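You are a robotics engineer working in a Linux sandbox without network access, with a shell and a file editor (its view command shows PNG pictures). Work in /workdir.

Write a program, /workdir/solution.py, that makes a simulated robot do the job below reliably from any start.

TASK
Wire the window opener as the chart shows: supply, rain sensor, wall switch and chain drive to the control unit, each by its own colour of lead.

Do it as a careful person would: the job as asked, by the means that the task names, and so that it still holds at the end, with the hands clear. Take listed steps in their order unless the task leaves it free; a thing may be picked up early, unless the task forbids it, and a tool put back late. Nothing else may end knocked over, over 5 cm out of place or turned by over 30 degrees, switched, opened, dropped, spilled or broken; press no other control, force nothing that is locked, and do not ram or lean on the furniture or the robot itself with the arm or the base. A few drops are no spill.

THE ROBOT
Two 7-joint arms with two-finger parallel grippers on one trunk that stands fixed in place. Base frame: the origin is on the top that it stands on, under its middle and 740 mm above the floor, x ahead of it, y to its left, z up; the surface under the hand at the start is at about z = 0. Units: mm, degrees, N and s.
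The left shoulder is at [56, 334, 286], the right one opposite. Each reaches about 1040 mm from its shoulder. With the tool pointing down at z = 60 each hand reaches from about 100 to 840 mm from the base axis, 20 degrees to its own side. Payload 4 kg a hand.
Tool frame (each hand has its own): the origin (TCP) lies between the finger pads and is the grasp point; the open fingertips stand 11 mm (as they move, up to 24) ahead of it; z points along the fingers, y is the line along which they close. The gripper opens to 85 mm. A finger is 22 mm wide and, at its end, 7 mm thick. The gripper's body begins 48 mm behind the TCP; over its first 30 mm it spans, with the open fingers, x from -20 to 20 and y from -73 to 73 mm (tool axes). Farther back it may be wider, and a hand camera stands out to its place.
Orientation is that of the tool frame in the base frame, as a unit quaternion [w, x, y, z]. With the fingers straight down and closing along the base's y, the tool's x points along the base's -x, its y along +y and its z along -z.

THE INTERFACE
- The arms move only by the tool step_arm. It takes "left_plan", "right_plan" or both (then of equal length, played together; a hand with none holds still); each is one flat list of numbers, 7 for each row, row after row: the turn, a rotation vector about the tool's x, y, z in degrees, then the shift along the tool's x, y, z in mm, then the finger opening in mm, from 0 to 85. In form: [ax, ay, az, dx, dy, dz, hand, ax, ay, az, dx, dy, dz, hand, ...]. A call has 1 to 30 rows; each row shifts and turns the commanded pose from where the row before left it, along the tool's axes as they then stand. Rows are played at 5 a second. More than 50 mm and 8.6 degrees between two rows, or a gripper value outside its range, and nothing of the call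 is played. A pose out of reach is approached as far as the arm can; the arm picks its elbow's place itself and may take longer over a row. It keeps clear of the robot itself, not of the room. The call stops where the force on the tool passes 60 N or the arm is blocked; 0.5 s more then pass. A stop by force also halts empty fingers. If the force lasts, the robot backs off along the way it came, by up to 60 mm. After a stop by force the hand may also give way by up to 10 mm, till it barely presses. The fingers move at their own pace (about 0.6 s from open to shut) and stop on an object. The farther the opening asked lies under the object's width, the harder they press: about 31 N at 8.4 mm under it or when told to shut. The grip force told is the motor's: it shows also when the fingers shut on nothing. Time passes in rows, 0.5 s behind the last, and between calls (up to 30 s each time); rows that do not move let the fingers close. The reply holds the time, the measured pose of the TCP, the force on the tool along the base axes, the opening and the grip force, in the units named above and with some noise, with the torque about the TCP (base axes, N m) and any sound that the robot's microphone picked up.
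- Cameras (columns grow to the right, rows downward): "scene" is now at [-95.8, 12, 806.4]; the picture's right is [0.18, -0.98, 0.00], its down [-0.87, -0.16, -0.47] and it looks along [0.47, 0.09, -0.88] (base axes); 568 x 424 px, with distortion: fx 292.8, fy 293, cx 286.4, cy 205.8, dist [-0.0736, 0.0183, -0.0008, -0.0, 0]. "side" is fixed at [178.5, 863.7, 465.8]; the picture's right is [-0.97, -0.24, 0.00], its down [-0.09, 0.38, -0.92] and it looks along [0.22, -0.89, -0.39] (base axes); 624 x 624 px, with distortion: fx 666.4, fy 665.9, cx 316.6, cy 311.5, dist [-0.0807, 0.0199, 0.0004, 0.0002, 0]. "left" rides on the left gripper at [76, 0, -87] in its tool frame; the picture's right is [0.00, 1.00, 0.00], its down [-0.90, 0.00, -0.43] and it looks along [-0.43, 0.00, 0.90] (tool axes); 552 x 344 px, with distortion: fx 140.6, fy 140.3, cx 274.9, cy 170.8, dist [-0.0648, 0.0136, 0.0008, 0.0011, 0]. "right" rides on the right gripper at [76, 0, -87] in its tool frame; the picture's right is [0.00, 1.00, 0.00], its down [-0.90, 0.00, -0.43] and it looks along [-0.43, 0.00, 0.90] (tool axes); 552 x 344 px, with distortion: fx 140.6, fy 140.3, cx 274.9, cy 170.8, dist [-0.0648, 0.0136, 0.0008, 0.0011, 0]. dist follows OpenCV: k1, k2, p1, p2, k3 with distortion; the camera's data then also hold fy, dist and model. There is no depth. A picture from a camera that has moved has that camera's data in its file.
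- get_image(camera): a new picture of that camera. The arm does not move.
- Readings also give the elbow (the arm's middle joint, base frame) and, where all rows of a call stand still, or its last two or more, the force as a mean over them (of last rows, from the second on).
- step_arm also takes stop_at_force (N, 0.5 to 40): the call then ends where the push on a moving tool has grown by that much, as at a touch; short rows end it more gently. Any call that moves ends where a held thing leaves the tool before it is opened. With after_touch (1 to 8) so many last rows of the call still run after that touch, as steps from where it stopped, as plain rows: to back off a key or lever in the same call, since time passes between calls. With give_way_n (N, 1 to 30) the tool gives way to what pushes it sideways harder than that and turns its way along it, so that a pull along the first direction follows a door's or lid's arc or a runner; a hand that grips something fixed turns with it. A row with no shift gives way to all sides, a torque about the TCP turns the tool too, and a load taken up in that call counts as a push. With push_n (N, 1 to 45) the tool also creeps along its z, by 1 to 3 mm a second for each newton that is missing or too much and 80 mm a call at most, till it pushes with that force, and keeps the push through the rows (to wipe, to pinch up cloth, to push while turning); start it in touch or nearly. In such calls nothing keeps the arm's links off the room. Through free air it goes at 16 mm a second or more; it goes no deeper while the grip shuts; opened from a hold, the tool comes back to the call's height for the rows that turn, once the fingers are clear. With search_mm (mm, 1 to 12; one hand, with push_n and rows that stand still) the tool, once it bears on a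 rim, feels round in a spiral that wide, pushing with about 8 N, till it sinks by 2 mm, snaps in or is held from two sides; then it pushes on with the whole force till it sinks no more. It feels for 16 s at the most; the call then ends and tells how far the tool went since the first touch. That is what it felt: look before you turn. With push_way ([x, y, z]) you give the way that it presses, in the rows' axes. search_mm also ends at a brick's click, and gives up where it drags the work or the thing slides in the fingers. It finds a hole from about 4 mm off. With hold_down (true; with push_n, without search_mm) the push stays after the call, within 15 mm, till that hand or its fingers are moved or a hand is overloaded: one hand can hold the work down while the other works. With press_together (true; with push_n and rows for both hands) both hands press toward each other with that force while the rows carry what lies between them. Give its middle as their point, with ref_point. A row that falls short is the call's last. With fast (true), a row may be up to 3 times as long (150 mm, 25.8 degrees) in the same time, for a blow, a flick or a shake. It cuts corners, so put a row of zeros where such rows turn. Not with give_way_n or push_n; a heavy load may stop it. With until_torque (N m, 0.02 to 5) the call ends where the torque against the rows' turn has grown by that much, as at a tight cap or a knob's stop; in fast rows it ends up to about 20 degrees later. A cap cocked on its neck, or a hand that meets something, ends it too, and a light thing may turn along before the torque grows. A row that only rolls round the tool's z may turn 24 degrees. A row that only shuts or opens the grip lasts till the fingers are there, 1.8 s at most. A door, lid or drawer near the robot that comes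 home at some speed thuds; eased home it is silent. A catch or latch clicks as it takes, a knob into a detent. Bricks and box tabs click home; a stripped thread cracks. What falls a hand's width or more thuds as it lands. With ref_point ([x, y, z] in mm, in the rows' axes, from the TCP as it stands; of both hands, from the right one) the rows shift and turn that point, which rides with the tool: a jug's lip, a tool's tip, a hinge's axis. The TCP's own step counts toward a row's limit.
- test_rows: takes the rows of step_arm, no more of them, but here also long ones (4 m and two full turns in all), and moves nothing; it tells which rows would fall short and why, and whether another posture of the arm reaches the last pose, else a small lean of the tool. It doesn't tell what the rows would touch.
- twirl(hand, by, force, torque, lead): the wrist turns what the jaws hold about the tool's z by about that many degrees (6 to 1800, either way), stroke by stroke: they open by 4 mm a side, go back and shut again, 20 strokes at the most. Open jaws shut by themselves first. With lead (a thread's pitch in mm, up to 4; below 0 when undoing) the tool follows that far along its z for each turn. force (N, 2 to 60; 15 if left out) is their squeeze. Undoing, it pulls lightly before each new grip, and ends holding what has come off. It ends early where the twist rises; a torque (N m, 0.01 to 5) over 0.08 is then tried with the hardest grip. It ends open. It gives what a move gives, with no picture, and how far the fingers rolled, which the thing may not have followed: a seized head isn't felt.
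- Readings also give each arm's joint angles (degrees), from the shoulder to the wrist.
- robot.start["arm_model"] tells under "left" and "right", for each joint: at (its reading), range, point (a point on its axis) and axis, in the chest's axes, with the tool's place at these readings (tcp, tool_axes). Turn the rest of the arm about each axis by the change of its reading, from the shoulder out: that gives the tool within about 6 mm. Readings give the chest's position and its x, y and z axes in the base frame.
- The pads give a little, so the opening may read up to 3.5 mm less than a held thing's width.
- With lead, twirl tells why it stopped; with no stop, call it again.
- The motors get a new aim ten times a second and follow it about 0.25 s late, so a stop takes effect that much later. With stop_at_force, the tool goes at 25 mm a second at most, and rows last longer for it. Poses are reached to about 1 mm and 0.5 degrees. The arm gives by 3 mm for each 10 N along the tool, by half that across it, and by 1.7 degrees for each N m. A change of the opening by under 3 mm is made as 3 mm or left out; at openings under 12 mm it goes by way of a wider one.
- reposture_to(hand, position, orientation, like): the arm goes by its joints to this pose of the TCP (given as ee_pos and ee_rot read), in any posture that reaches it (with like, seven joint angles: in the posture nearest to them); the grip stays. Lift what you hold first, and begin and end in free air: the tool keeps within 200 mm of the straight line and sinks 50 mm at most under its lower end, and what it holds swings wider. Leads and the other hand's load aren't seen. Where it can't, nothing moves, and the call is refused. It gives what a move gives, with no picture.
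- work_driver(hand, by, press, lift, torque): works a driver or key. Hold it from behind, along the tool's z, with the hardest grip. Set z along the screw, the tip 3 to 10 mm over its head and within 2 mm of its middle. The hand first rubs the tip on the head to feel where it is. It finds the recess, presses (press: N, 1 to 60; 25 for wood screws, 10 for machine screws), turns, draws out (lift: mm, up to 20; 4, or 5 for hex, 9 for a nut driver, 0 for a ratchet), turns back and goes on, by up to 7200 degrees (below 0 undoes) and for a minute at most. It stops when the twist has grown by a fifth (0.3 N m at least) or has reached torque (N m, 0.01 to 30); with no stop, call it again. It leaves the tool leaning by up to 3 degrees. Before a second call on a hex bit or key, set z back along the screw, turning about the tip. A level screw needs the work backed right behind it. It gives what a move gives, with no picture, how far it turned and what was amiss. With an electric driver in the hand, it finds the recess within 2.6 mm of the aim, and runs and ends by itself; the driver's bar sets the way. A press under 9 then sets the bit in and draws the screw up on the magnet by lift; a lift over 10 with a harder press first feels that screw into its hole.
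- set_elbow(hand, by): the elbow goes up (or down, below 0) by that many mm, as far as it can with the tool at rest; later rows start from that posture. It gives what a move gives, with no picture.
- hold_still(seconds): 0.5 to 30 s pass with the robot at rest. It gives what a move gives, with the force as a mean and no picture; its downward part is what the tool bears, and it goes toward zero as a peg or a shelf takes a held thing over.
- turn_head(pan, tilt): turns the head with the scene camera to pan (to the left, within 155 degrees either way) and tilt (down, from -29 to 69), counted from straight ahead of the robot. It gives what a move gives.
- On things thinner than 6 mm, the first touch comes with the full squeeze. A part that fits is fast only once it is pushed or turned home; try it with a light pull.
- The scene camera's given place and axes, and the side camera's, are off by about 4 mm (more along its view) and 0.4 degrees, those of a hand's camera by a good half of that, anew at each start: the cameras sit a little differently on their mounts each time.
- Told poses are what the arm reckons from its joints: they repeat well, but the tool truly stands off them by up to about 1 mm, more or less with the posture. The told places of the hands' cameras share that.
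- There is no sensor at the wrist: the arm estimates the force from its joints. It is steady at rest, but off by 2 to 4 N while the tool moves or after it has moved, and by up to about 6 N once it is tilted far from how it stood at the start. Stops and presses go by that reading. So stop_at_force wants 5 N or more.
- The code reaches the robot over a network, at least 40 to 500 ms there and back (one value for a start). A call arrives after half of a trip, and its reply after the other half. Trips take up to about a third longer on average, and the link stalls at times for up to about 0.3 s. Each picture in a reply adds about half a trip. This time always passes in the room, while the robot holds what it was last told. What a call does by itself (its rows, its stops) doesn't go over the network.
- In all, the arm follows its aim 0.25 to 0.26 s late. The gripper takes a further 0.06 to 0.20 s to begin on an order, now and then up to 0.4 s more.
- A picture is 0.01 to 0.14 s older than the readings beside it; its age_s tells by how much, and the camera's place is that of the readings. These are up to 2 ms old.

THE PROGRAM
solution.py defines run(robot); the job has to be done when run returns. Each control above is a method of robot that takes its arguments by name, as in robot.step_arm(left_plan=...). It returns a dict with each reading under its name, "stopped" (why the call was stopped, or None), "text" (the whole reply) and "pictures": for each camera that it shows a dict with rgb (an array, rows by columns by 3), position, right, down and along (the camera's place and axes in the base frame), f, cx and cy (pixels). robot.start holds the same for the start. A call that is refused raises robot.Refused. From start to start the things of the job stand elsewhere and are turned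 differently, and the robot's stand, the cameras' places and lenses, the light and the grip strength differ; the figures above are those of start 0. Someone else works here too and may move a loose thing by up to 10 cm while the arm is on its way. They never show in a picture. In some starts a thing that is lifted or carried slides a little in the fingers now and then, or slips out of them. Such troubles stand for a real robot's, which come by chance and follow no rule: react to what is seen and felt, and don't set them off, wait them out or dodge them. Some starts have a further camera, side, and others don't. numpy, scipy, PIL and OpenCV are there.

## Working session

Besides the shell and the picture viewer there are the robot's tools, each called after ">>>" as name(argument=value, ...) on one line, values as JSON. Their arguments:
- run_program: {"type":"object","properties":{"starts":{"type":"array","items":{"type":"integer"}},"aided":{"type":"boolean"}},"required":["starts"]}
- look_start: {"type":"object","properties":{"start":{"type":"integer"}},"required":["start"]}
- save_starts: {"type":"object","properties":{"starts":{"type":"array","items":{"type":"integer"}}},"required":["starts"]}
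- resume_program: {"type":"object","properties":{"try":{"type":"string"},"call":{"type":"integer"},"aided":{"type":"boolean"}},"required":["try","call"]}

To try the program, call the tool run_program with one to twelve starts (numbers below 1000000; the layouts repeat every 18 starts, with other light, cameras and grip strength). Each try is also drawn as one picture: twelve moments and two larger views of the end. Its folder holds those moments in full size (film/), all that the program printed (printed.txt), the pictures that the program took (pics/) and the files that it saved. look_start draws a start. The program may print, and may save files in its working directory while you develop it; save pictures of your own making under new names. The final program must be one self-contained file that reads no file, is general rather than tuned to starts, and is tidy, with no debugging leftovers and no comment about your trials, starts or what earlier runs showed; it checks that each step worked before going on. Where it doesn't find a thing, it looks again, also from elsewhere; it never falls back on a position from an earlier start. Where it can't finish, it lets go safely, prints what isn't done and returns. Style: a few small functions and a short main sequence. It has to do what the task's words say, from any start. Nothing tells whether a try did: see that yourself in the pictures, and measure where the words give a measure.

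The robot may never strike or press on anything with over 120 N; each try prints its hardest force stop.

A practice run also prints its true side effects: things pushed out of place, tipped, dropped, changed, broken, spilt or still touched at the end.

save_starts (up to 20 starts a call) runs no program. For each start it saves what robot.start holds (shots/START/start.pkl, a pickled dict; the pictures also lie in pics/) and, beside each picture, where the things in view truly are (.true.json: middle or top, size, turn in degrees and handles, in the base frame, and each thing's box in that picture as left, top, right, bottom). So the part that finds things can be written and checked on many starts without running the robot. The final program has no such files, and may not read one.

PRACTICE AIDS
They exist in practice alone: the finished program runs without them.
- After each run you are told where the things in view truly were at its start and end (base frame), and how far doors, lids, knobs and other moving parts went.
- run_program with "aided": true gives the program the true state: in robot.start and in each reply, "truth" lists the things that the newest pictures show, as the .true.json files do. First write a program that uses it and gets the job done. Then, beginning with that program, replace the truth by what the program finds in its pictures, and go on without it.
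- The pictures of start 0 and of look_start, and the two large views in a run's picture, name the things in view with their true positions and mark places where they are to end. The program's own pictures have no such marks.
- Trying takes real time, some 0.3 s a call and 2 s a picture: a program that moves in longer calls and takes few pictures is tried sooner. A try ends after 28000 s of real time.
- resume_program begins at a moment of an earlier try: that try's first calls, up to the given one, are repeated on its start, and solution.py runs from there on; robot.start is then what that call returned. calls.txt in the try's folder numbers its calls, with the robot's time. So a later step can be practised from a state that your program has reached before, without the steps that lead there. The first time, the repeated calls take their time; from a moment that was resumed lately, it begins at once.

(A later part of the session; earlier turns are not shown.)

View /workdir/tmp/m0.png

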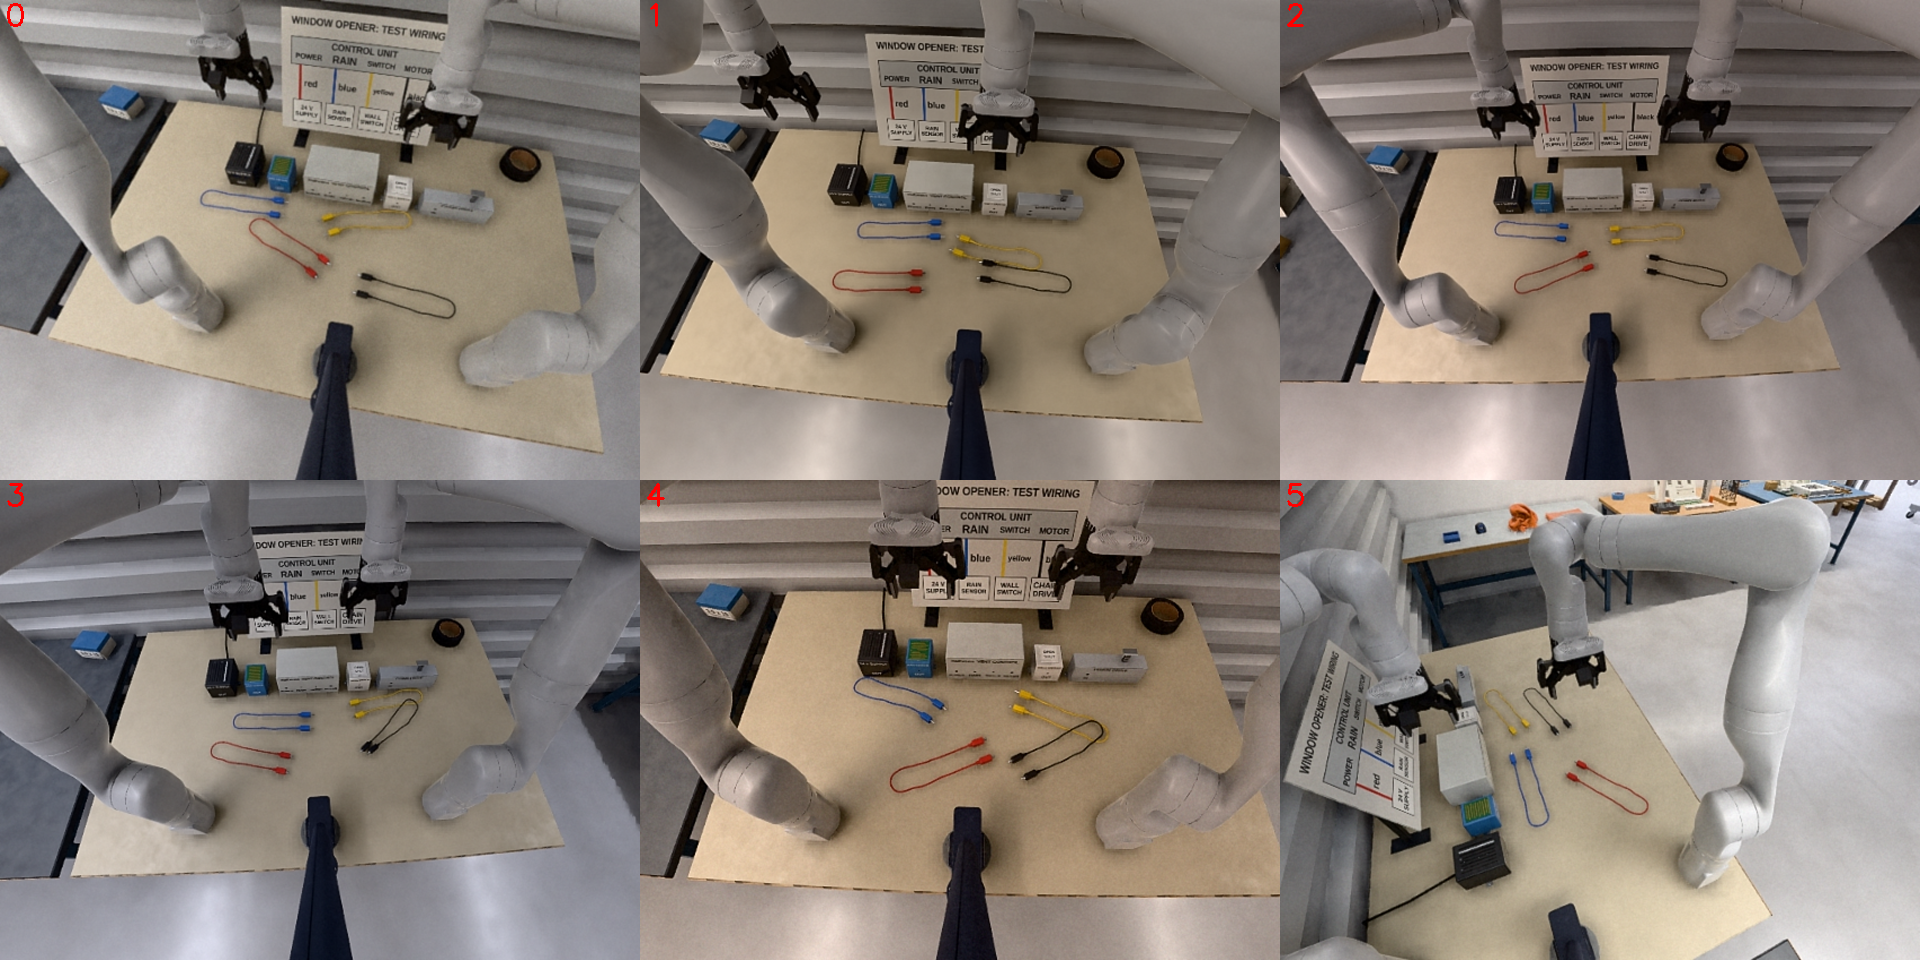

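View /workdir/tmp/m1.png

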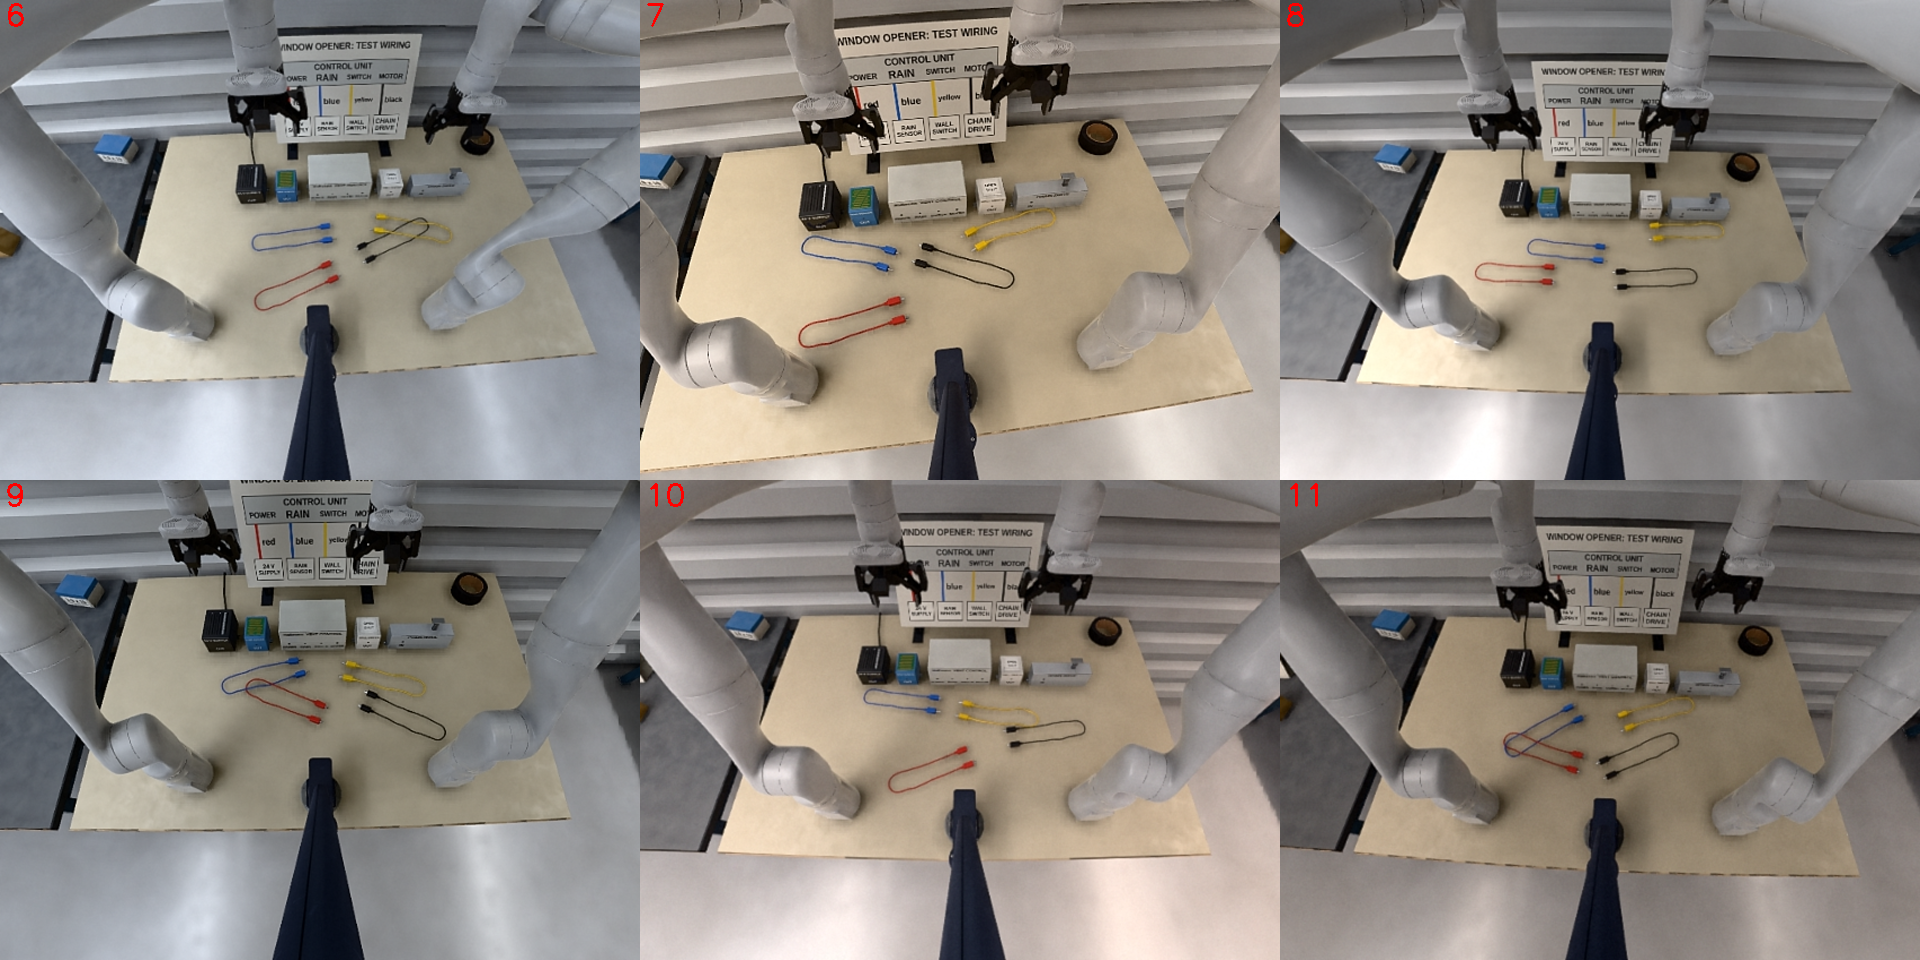

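View /workdir/tmp/m2.png

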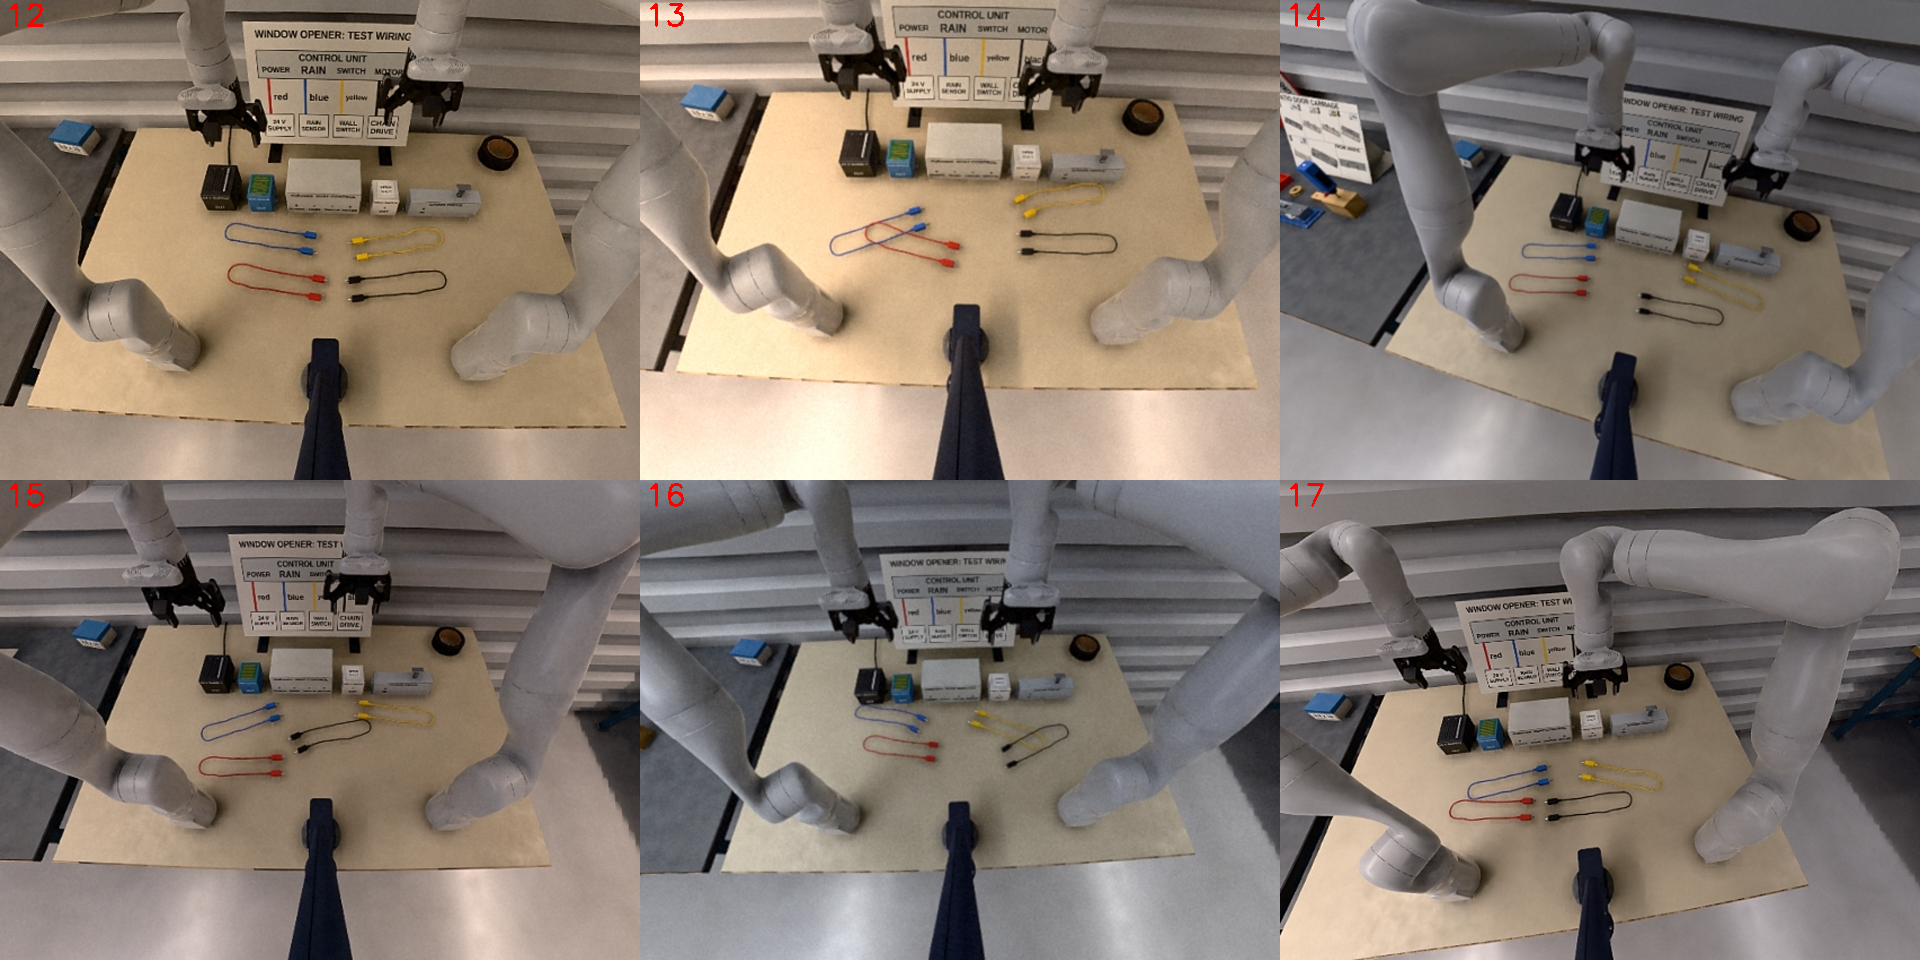

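```bash
cd /workdir; cat > tmp/mont2.py <<'E'
import pickle, numpy as np, cv2, sys
def load(i): return pickle.load(open(f'/workdir/shots/{i}/start.pkl','rb'))
for g in range(3):
    ims=[]
    for i in range(g*6,g*6+6):
        d=load(i); p=d['pictures']['side']
        im=p['rgb'].copy()
        cv2.putText(im,str(i),(5,25),0,1,(255,0,0),2)
        ims.append(im)
    m=np.vstack([np.hstack(ims[:3]),np.hstack(ims[3:])])
    cv2.imwrite(f'/workdir/tmp/s{g}.png',m[...,::-1])
E
python3 tmp/mont2.py
python3 - <<'E'
import json
for i in range(18):
    seen={}
    for c in ['scene','side','left','right']:
        for t in json.load(open(f'/workdir/shots/{i}/pics/000_{c}.true.json'))['things']:
            seen[(t['name'],tuple(t['centre']))]=t
    print(i,'; '.join(f"{k[0][:3]} {t['centre'][0]:.0f},{t['centre'][1]:.0f},{t['centre'][2]:.0f} y{t.get('yaw')} L{t['size'][2]} t{t['tilt']}" for k,t in seen.items() if 'size' in t), set(k[0] for k in seen if 'lead' not in k[0] and 'plug' not in k[0]))
E
```

```text
0 red 210,95,8 y67.0 L50.0 t90; red 251,71,8 y65.0 L50.0 t90; blu 359,228,8 y-72.0 L54.0 t90; blu 407,229,8 y-99.0 L54.0 t90; yel 334,60,8 y-76.0 L54.0 t90; yel 375,85,8 y30.0 L54.0 t90; bla 176,-41,8 y-116.0 L50.0 t90; bla 223,-46,8 y-93.0 L50.0 t90 set()
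1 red 188,148,8 y-90.0 L50.0 t90; red 236,151,8 y-85.0 L50.0 t90; blu 351,113,8 y45.0 L54.0 t90; blu 399,116,8 y-95.0 L54.0 t90; yel 305,46,8 y-167.0 L54.0 t90; yel 351,31,8 y-94.0 L54.0 t90; bla 232,-35,8 y-116.0 L50.0 t90; bla 279,-39,8 y-91.0 L50.0 t90 set()
2 red 235,33,8 y-72.0 L50.0 t90; red 279,51,8 y-67.0 L50.0 t90; blu 336,119,8 y-79.0 L54.0 t90; blu 384,114,8 y-106.0 L54.0 t90; yel 321,-53,8 y-87.0 L54.0 t90; yel 369,-49,8 y-82.0 L54.0 t90; bla 216,-159,8 y-125.0 L50.0 t90; bla 263,-171,8 y-101.0 L50.0 t90 set()
3 red 176,105,8 y-108.0 L50.0 t90; red 222,92,8 y-103.0 L50.0 t90; blu 308,30,8 y-77.0 L54.0 t90; blu 356,26,8 y-104.0 L54.0 t90; yel 344,-141,8 y-70.0 L54.0 t90; yel 391,-130,8 y58.0 L54.0 t90; bla 228,-171,8 y1.0 L50.0 t90; bla 236,-149,8 y45.0 L50.0 t90 set()
4 red 210,-40,8 y101.0 L50.0 t90; red 255,-21,8 y-65.0 L50.0 t90; blu 317,107,8 y-109.0 L54.0 t90; blu 356,80,8 y168.0 L54.0 t90; yel 349,-123,8 y-110.0 L54.0 t90; yel 392,-142,8 y-105.0 L54.0 t90; bla 175,-145,8 y-84.0 L50.0 t90; bla 216,-115,8 y46.0 L50.0 t90 set()
5 red 434,-166,8 y34.0 L50.0 t90; red 405,-127,8 y39.0 L50.0 t90; blu 533,-28,8 y18.0 L54.0 t90; blu 532,20,8 y-9.0 L54.0 t90; yel 651,-48,8 y18.0 L54.0 t90; yel 635,-3,8 y23.0 L54.0 t90; bla 602,-175,8 y-5.0 L50.0 t90; bla 589,-129,8 y19.0 L50.0 t90 set()
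6 red 169,-46,8 y-71.0 L50.0 t90; red 213,-28,8 y-66.0 L50.0 t90; blu 293,-39,8 y-67.0 L54.0 t90; blu 341,-35,8 y-94.0 L54.0 t90; yel 318,-196,8 y-99.0 L54.0 t90; yel 367,-209,8 y33.0 L54.0 t90; bla 225,-161,8 y17.0 L50.0 t90; bla 268,-140,8 y52.0 L50.0 t90 set()
7 red 173,107,8 y-82.0 L50.0 t90; red 220,116,8 y-78.0 L50.0 t90; blu 311,140,8 y-105.0 L54.0 t90; blu 355,120,8 y-129.0 L54.0 t90; yel 342,-106,8 y-69.0 L54.0 t90; yel 386,-86,8 y5.0 L54.0 t90; bla 310,47,8 y-134.0 L50.0 t90; bla 354,28,8 y-111.0 L50.0 t90 set()
8 red 211,167,8 y-95.0 L50.0 t90; red 259,166,8 y-90.0 L50.0 t90; blu 283,16,8 y-78.0 L54.0 t90; blu 331,10,8 y88.0 L54.0 t90; yel 363,-170,8 y-79.0 L54.0 t90; yel 411,-162,8 y-42.0 L54.0 t90; bla 199,-55,8 y-106.0 L50.0 t90; bla 247,-51,8 y-83.0 L50.0 t90 set()
9 red 207,13,8 y123.0 L50.0 t90; red 253,-3,8 y-130.0 L50.0 t90; blu 354,52,8 y42.0 L54.0 t90; blu 398,74,8 y-29.0 L54.0 t90; yel 336,-83,8 y-106.0 L54.0 t90; yel 383,-96,8 y-101.0 L54.0 t90; bla 238,-131,8 y-137.0 L50.0 t90; bla 281,-153,8 y-114.0 L50.0 t90 set()
10 red 166,-11,8 y-60.0 L50.0 t90; red 210,7,8 y100.0 L50.0 t90; blu 341,101,8 y-81.0 L54.0 t90; blu 388,94,8 y-108.0 L54.0 t90; yel 320,4,8 y-98.0 L54.0 t90; yel 366,-8,8 y82.0 L54.0 t90; bla 229,-150,8 y-101.0 L50.0 t90; bla 277,-142,8 y-77.0 L50.0 t90 set()
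11 red 172,95,8 y-32.0 L50.0 t90; red 218,84,8 y-83.0 L50.0 t90; blu 333,90,8 y-138.0 L54.0 t90; blu 372,124,8 y-154.0 L54.0 t90; yel 310,-63,8 y-62.0 L54.0 t90; yel 353,-42,8 y-22.0 L54.0 t90; bla 161,-14,8 y55.0 L50.0 t90; bla 204,7,8 y-77.0 L50.0 t90; tap 670,-520,20 y-90.0 L40.0 t0 {'tape roll'}
12 red 196,29,8 y-102.0 L50.0 t90; red 243,21,8 y-97.0 L50.0 t90; blu 319,52,8 y-81.0 L54.0 t90; blu 366,44,8 y-108.0 L54.0 t90; yel 305,-87,8 y-77.0 L54.0 t90; yel 352,-76,8 y-72.0 L54.0 t90; bla 196,-76,8 y-102.0 L50.0 t90; bla 243,-68,8 y-78.0 L50.0 t90 set()
13 red 196,47,8 y154.0 L50.0 t90; red 242,36,8 y-166.0 L50.0 t90; blu 291,121,8 y-62.0 L54.0 t90; blu 337,138,8 y58.0 L54.0 t90; yel 337,-157,8 y-67.0 L54.0 t90; yel 378,-132,8 y28.0 L54.0 t90; bla 231,-147,8 y-109.0 L50.0 t90; bla 279,-146,8 y-86.0 L50.0 t90 set()
14 red 233,166,8 y-81.0 L50.0 t90; red 280,177,8 y-76.0 L50.0 t90; blu 356,171,8 y-59.0 L54.0 t90; blu 402,182,8 y-86.0 L54.0 t90; yel 361,-142,8 y-101.0 L54.0 t90; yel 408,-151,8 y-96.0 L54.0 t90; bla 225,-27,8 y-107.0 L50.0 t90; bla 273,-24,8 y-83.0 L50.0 t90; tap 670,-520,20 y-90.0 L40.0 t0 {'tape roll'}
15 red 167,129,8 y-92.0 L50.0 t90; red 215,130,8 y-87.0 L50.0 t90; blu 346,146,8 y-52.0 L54.0 t90; blu 391,163,8 y-79.0 L54.0 t90; yel 355,-128,8 y-100.0 L54.0 t90; yel 403,-133,8 y-92.0 L54.0 t90; bla 242,56,8 y-79.0 L50.0 t90; bla 284,79,8 y104.0 L50.0 t90 set()
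16 red 229,86,8 y-103.0 L50.0 t90; red 276,77,8 y-98.0 L50.0 t90; blu 334,141,8 y-106.0 L54.0 t90; blu 376,118,8 y178.0 L54.0 t90; yel 347,-61,8 y-64.0 L54.0 t90; yel 389,-84,8 y-157.0 L54.0 t90; bla 202,-166,8 y129.0 L50.0 t90; bla 256,-155,8 y-59.0 L50.0 t89 set()
17 red 200,170,8 y-99.0 L50.0 t90; red 248,165,8 y-95.0 L50.0 t90; blu 302,115,8 y-66.0 L54.0 t90; blu 349,120,8 y-93.0 L54.0 t90; yel 300,-13,8 y-108.0 L54.0 t90; yel 346,-28,8 y-103.0 L54.0 t90; bla 189,90,8 y93.0 L50.0 t90; bla 237,91,8 y90.0 L50.0 t90 set()
```

View /workdir/tmp/s0.png

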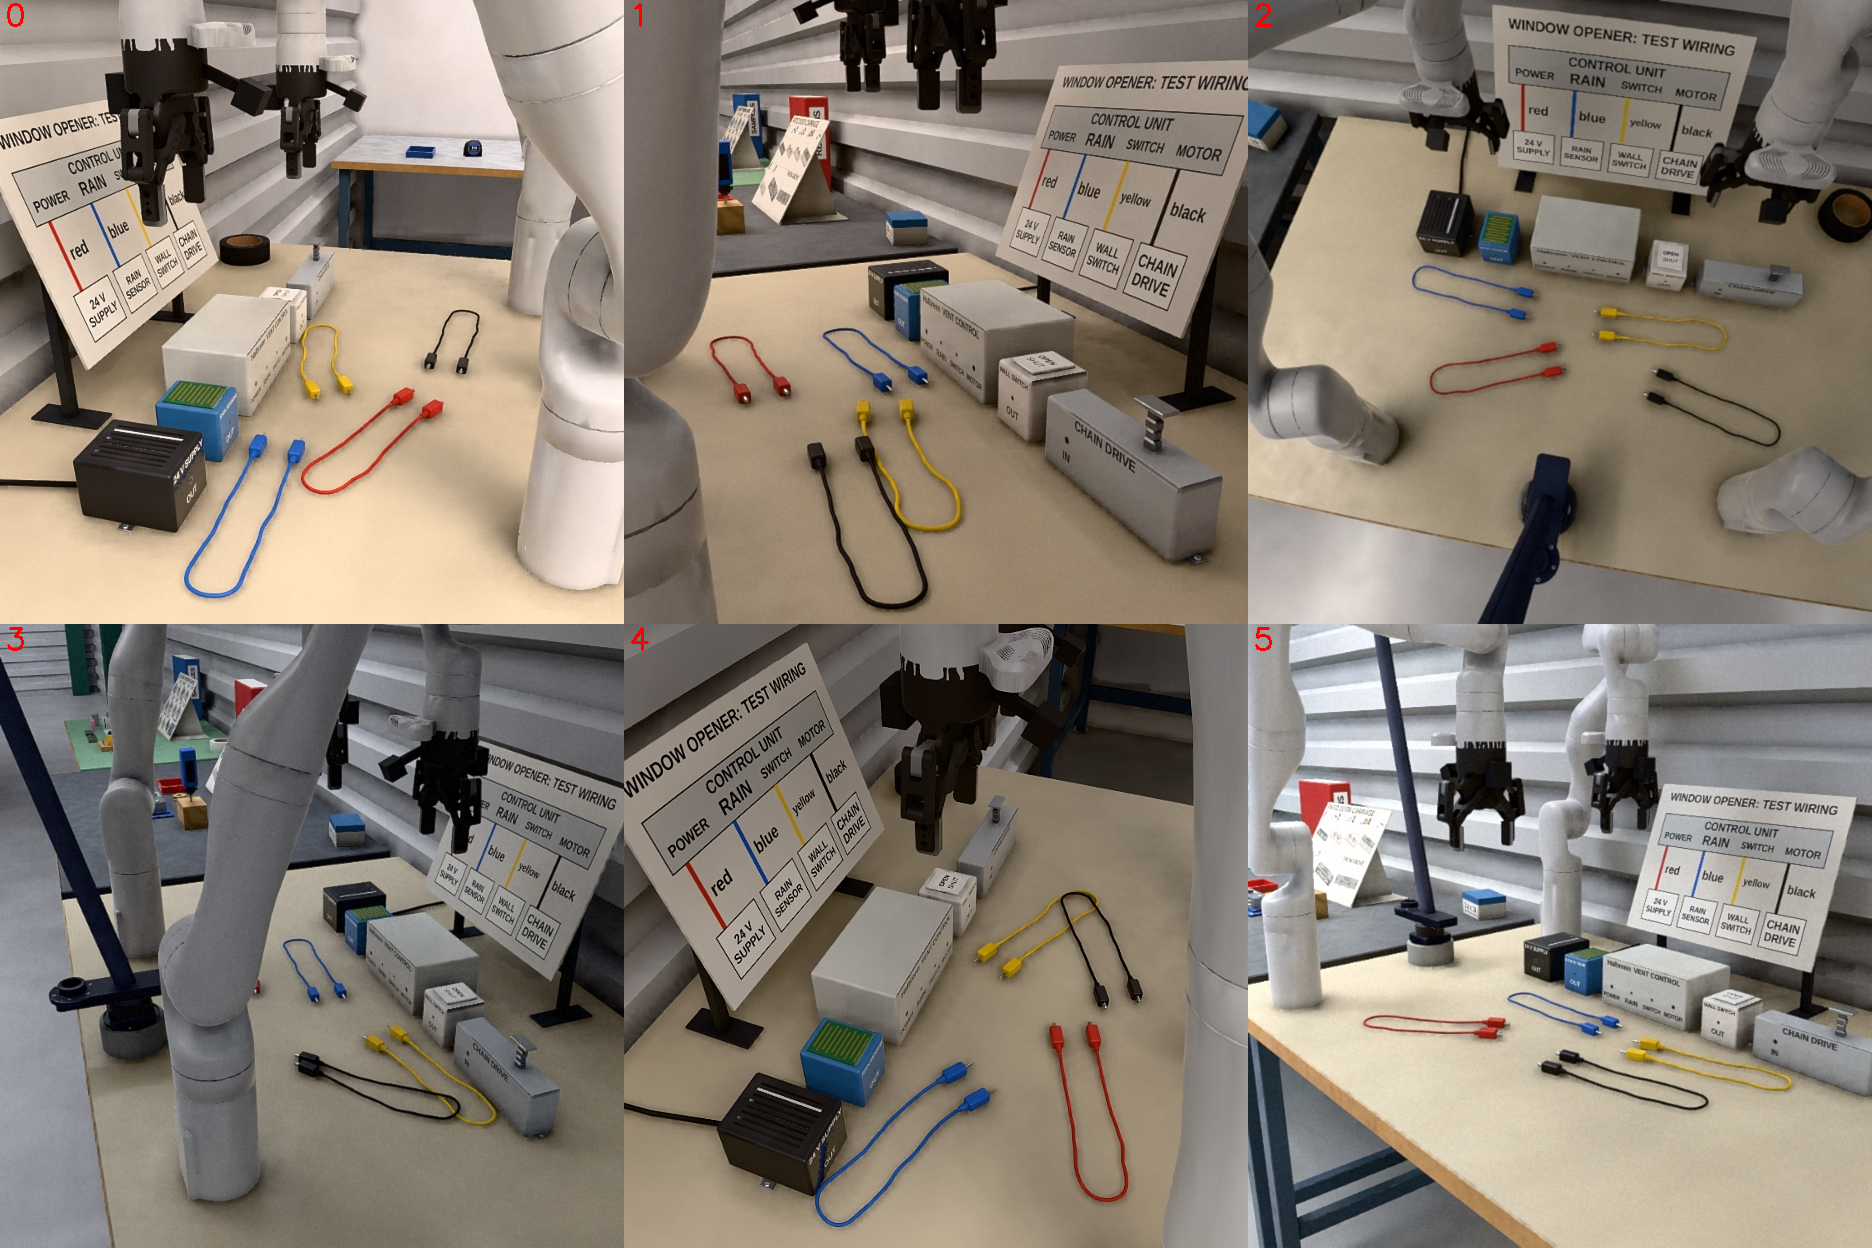

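```bash
cd /workdir; cat > tmp/crop.py <<'E'
import sys, cv2
f,x0,y0,x1,y1,s=sys.argv[1],*map(int,sys.argv[2:7])
im=cv2.imread(f)[y0:y1,x0:x1]
cv2.imwrite(sys.argv[7] if len(sys.argv)>7 else '/workdir/tmp/c.png',cv2.resize(im,None,fx=s,fy=s,interpolation=cv2.INTER_CUBIC))
E
python3 - <<'E'
import pickle,cv2,numpy as np
L=lambda i:pickle.load(open(f'/workdir/shots/{i}/start.pkl','rb'))['pictures']
a=L(5)['side']['rgb'][290:490,224:624]
b=L(1)['side']['rgb'][250:500,80:480]
m=cv2.resize(np.vstack([a,b]),None,fx=3,fy=3,interpolation=cv2.INTER_CUBIC)
cv2.imwrite('tmp/c.png',m[...,::-1])
E
```

```text
(no output)
```

View /workdir/tmp/c.png

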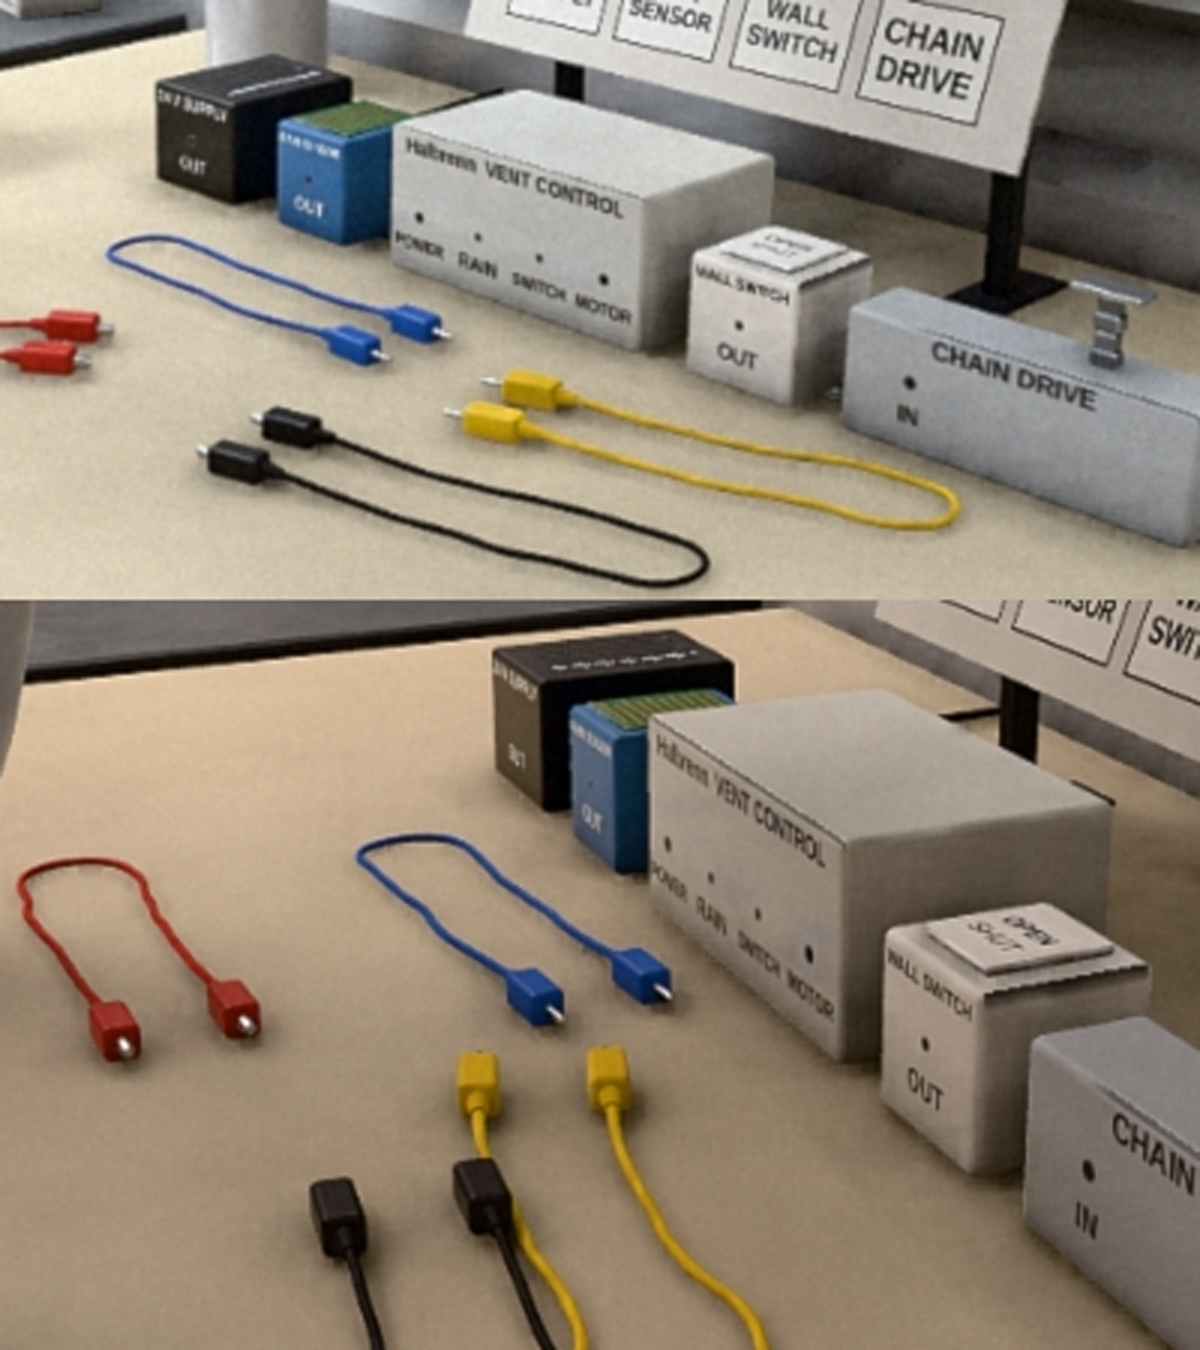

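>>> save_starts(starts=[18,19,20,21,22,23,24,25,26,27,28,29,30,31,32,33,34,35,41,59])

```text
shots/18: start.pkl, pics/000_scene.true.json, pics/000_right.true.json, pics/000_left.true.json, pics/000_side.true.json
shots/19: start.pkl, pics/000_scene.true.json, pics/000_right.true.json, pics/000_left.true.json, pics/000_side.true.json
shots/20: start.pkl, pics/000_scene.true.json, pics/000_right.true.json, pics/000_left.true.json, pics/000_side.true.json
shots/21: start.pkl, pics/000_scene.true.json, pics/000_right.true.json, pics/000_left.true.json, pics/000_side.true.json
shots/22: start.pkl, pics/000_scene.true.json, pics/000_right.true.json, pics/000_left.true.json, pics/000_side.true.json
shots/23: start.pkl, pics/000_scene.true.json, pics/000_right.true.json, pics/000_left.true.json, pics/000_side.true.json
shots/24: start.pkl, pics/000_scene.true.json, pics/000_right.true.json, pics/000_left.true.json, pics/000_side.true.json
shots/25: start.pkl, pics/000_scene.true.json, pics/000_right.true.json, pics/000_left.true.json, pics/000_side.true.json
shots/26: start.pkl, pics/000_scene.true.json, pics/000_right.true.json, pics/000_left.true.json, pics/000_side.true.json
shots/27: start.pkl, pics/000_scene.true.json, pics/000_right.true.json, pics/000_left.true.json, pics/000_side.true.json
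shots/28: start.pkl, pics/000_scene.true.json, pics/000_right.true.json, pics/000_left.true.json, pics/000_side.true.json
shots/29: start.pkl, pics/000_scene.true.json, pics/000_right.true.json, pics/000_left.true.json, pics/000_side.true.json
shots/30: start.pkl, pics/000_scene.true.json, pics/000_right.true.json, pics/000_left.true.json, pics/000_side.true.json
shots/31: start.pkl, pics/000_scene.true.json, pics/000_right.true.json, pics/000_left.true.json, pics/000_side.true.json
shots/32: start.pkl, pics/000_scene.true.json, pics/000_right.true.json, pics/000_left.true.json, pics/000_side.true.json
shots/33: start.pkl, pics/000_scene.true.json, pics/000_right.true.json, pics/000_left.true.json, pics/000_side.true.json
shots/34: start.pkl, pics/000_scene.true.json, pics/000_right.true.json, pics/000_left.true.json, pics/000_side.true.json
shots/35: start.pkl, pics/000_scene.true.json, pics/000_right.true.json, pics/000_left.true.json, pics/000_side.true.json
shots/41: start.pkl, pics/000_scene.true.json, pics/000_right.true.json, pics/000_left.true.json, pics/000_side.true.json
shots/59: start.pkl, pics/000_scene.true.json, pics/000_right.true.json, pics/000_left.true.json, pics/000_side.true.json
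```

```bash
cd /workdir; cat > tmp/lib.py <<'E'
import pickle, json, numpy as np, cv2
def load(i): return pickle.load(open(f'/workdir/shots/{i}/start.pkl','rb'))
def loadpic(path):
    p=json.load(open(path.replace('.png','.json')))
    p={k:(np.array(v,float) if isinstance(v,list) else v) for k,v in p.items()}
    p['rgb']=cv2.imread(path)[...,::-1].copy(); return p
def project(p,X):
    X=np.asarray(X,float)-p['position']
    z=X@p['along']; x=X@p['right']/z; y=X@p['down']/z
    k1,k2,p1,p2,k3=p['dist']; r=x*x+y*y; g=1+k1*r+k2*r*r+k3*r**3
    xd=x*g+2*p1*x*y+p2*(r+2*x*x); yd=y*g+p1*(r+2*y*y)+2*p2*x*y
    return np.stack([p['f']*xd+p['cx'],p['fy']*yd+p['cy']],-1)
def ray(p,uv):
    K=np.array([[p['f'],0,p['cx']],[0,p['fy'],p['cy']],[0,0,1]])
    q=cv2.undistortPointsIter(np.asarray(uv,float).reshape(-1,1,2),K,np.array(p['dist'],float),None,None,(3,50,1e-9)).reshape(-1,2)
    d=q[:,:1]*p['right']+q[:,1:]*p['down']+p['along']
    return d/np.linalg.norm(d,axis=1,keepdims=True)
def rect(p,o,a,b,w,h,interp=cv2.INTER_CUBIC):
    u,v=np.meshgrid(np.arange(w),np.arange(h))
    X=np.asarray(o,float)+u[...,None]*np.asarray(a,float)+v[...,None]*np.asarray(b,float)
    m=project(p,X).astype(np.float32)
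    return cv2.remap(p['rgb'],m[...,0],m[...,1],interp)
E
cat > tmp/r1.py <<'E'
from lib import *
ims=[]
for i in range(18):
    p=load(i)['pictures']['scene']
    im=rect(p,[620,450,0],[0,-1,0],[-1,0,0],900,220) if i!=5 else rect(p,[140,270,0],[1,0,0],[0,-1,0],900,220)
    cv2.putText(im,str(i),(5,25),0,1,(255,0,0),2)
    for y in range(50,900,100): im[:,y]=im[:,y]//2
    for x in range(20,220,50): im[x]=im[x]//2
    ims.append(im)
cv2.imwrite('c.png',np.hstack([np.vstack(ims[:9]),np.vstack(ims[9:])])[...,::-1])
E
cd tmp; python3 r1.py
```

```text
(no output)
```

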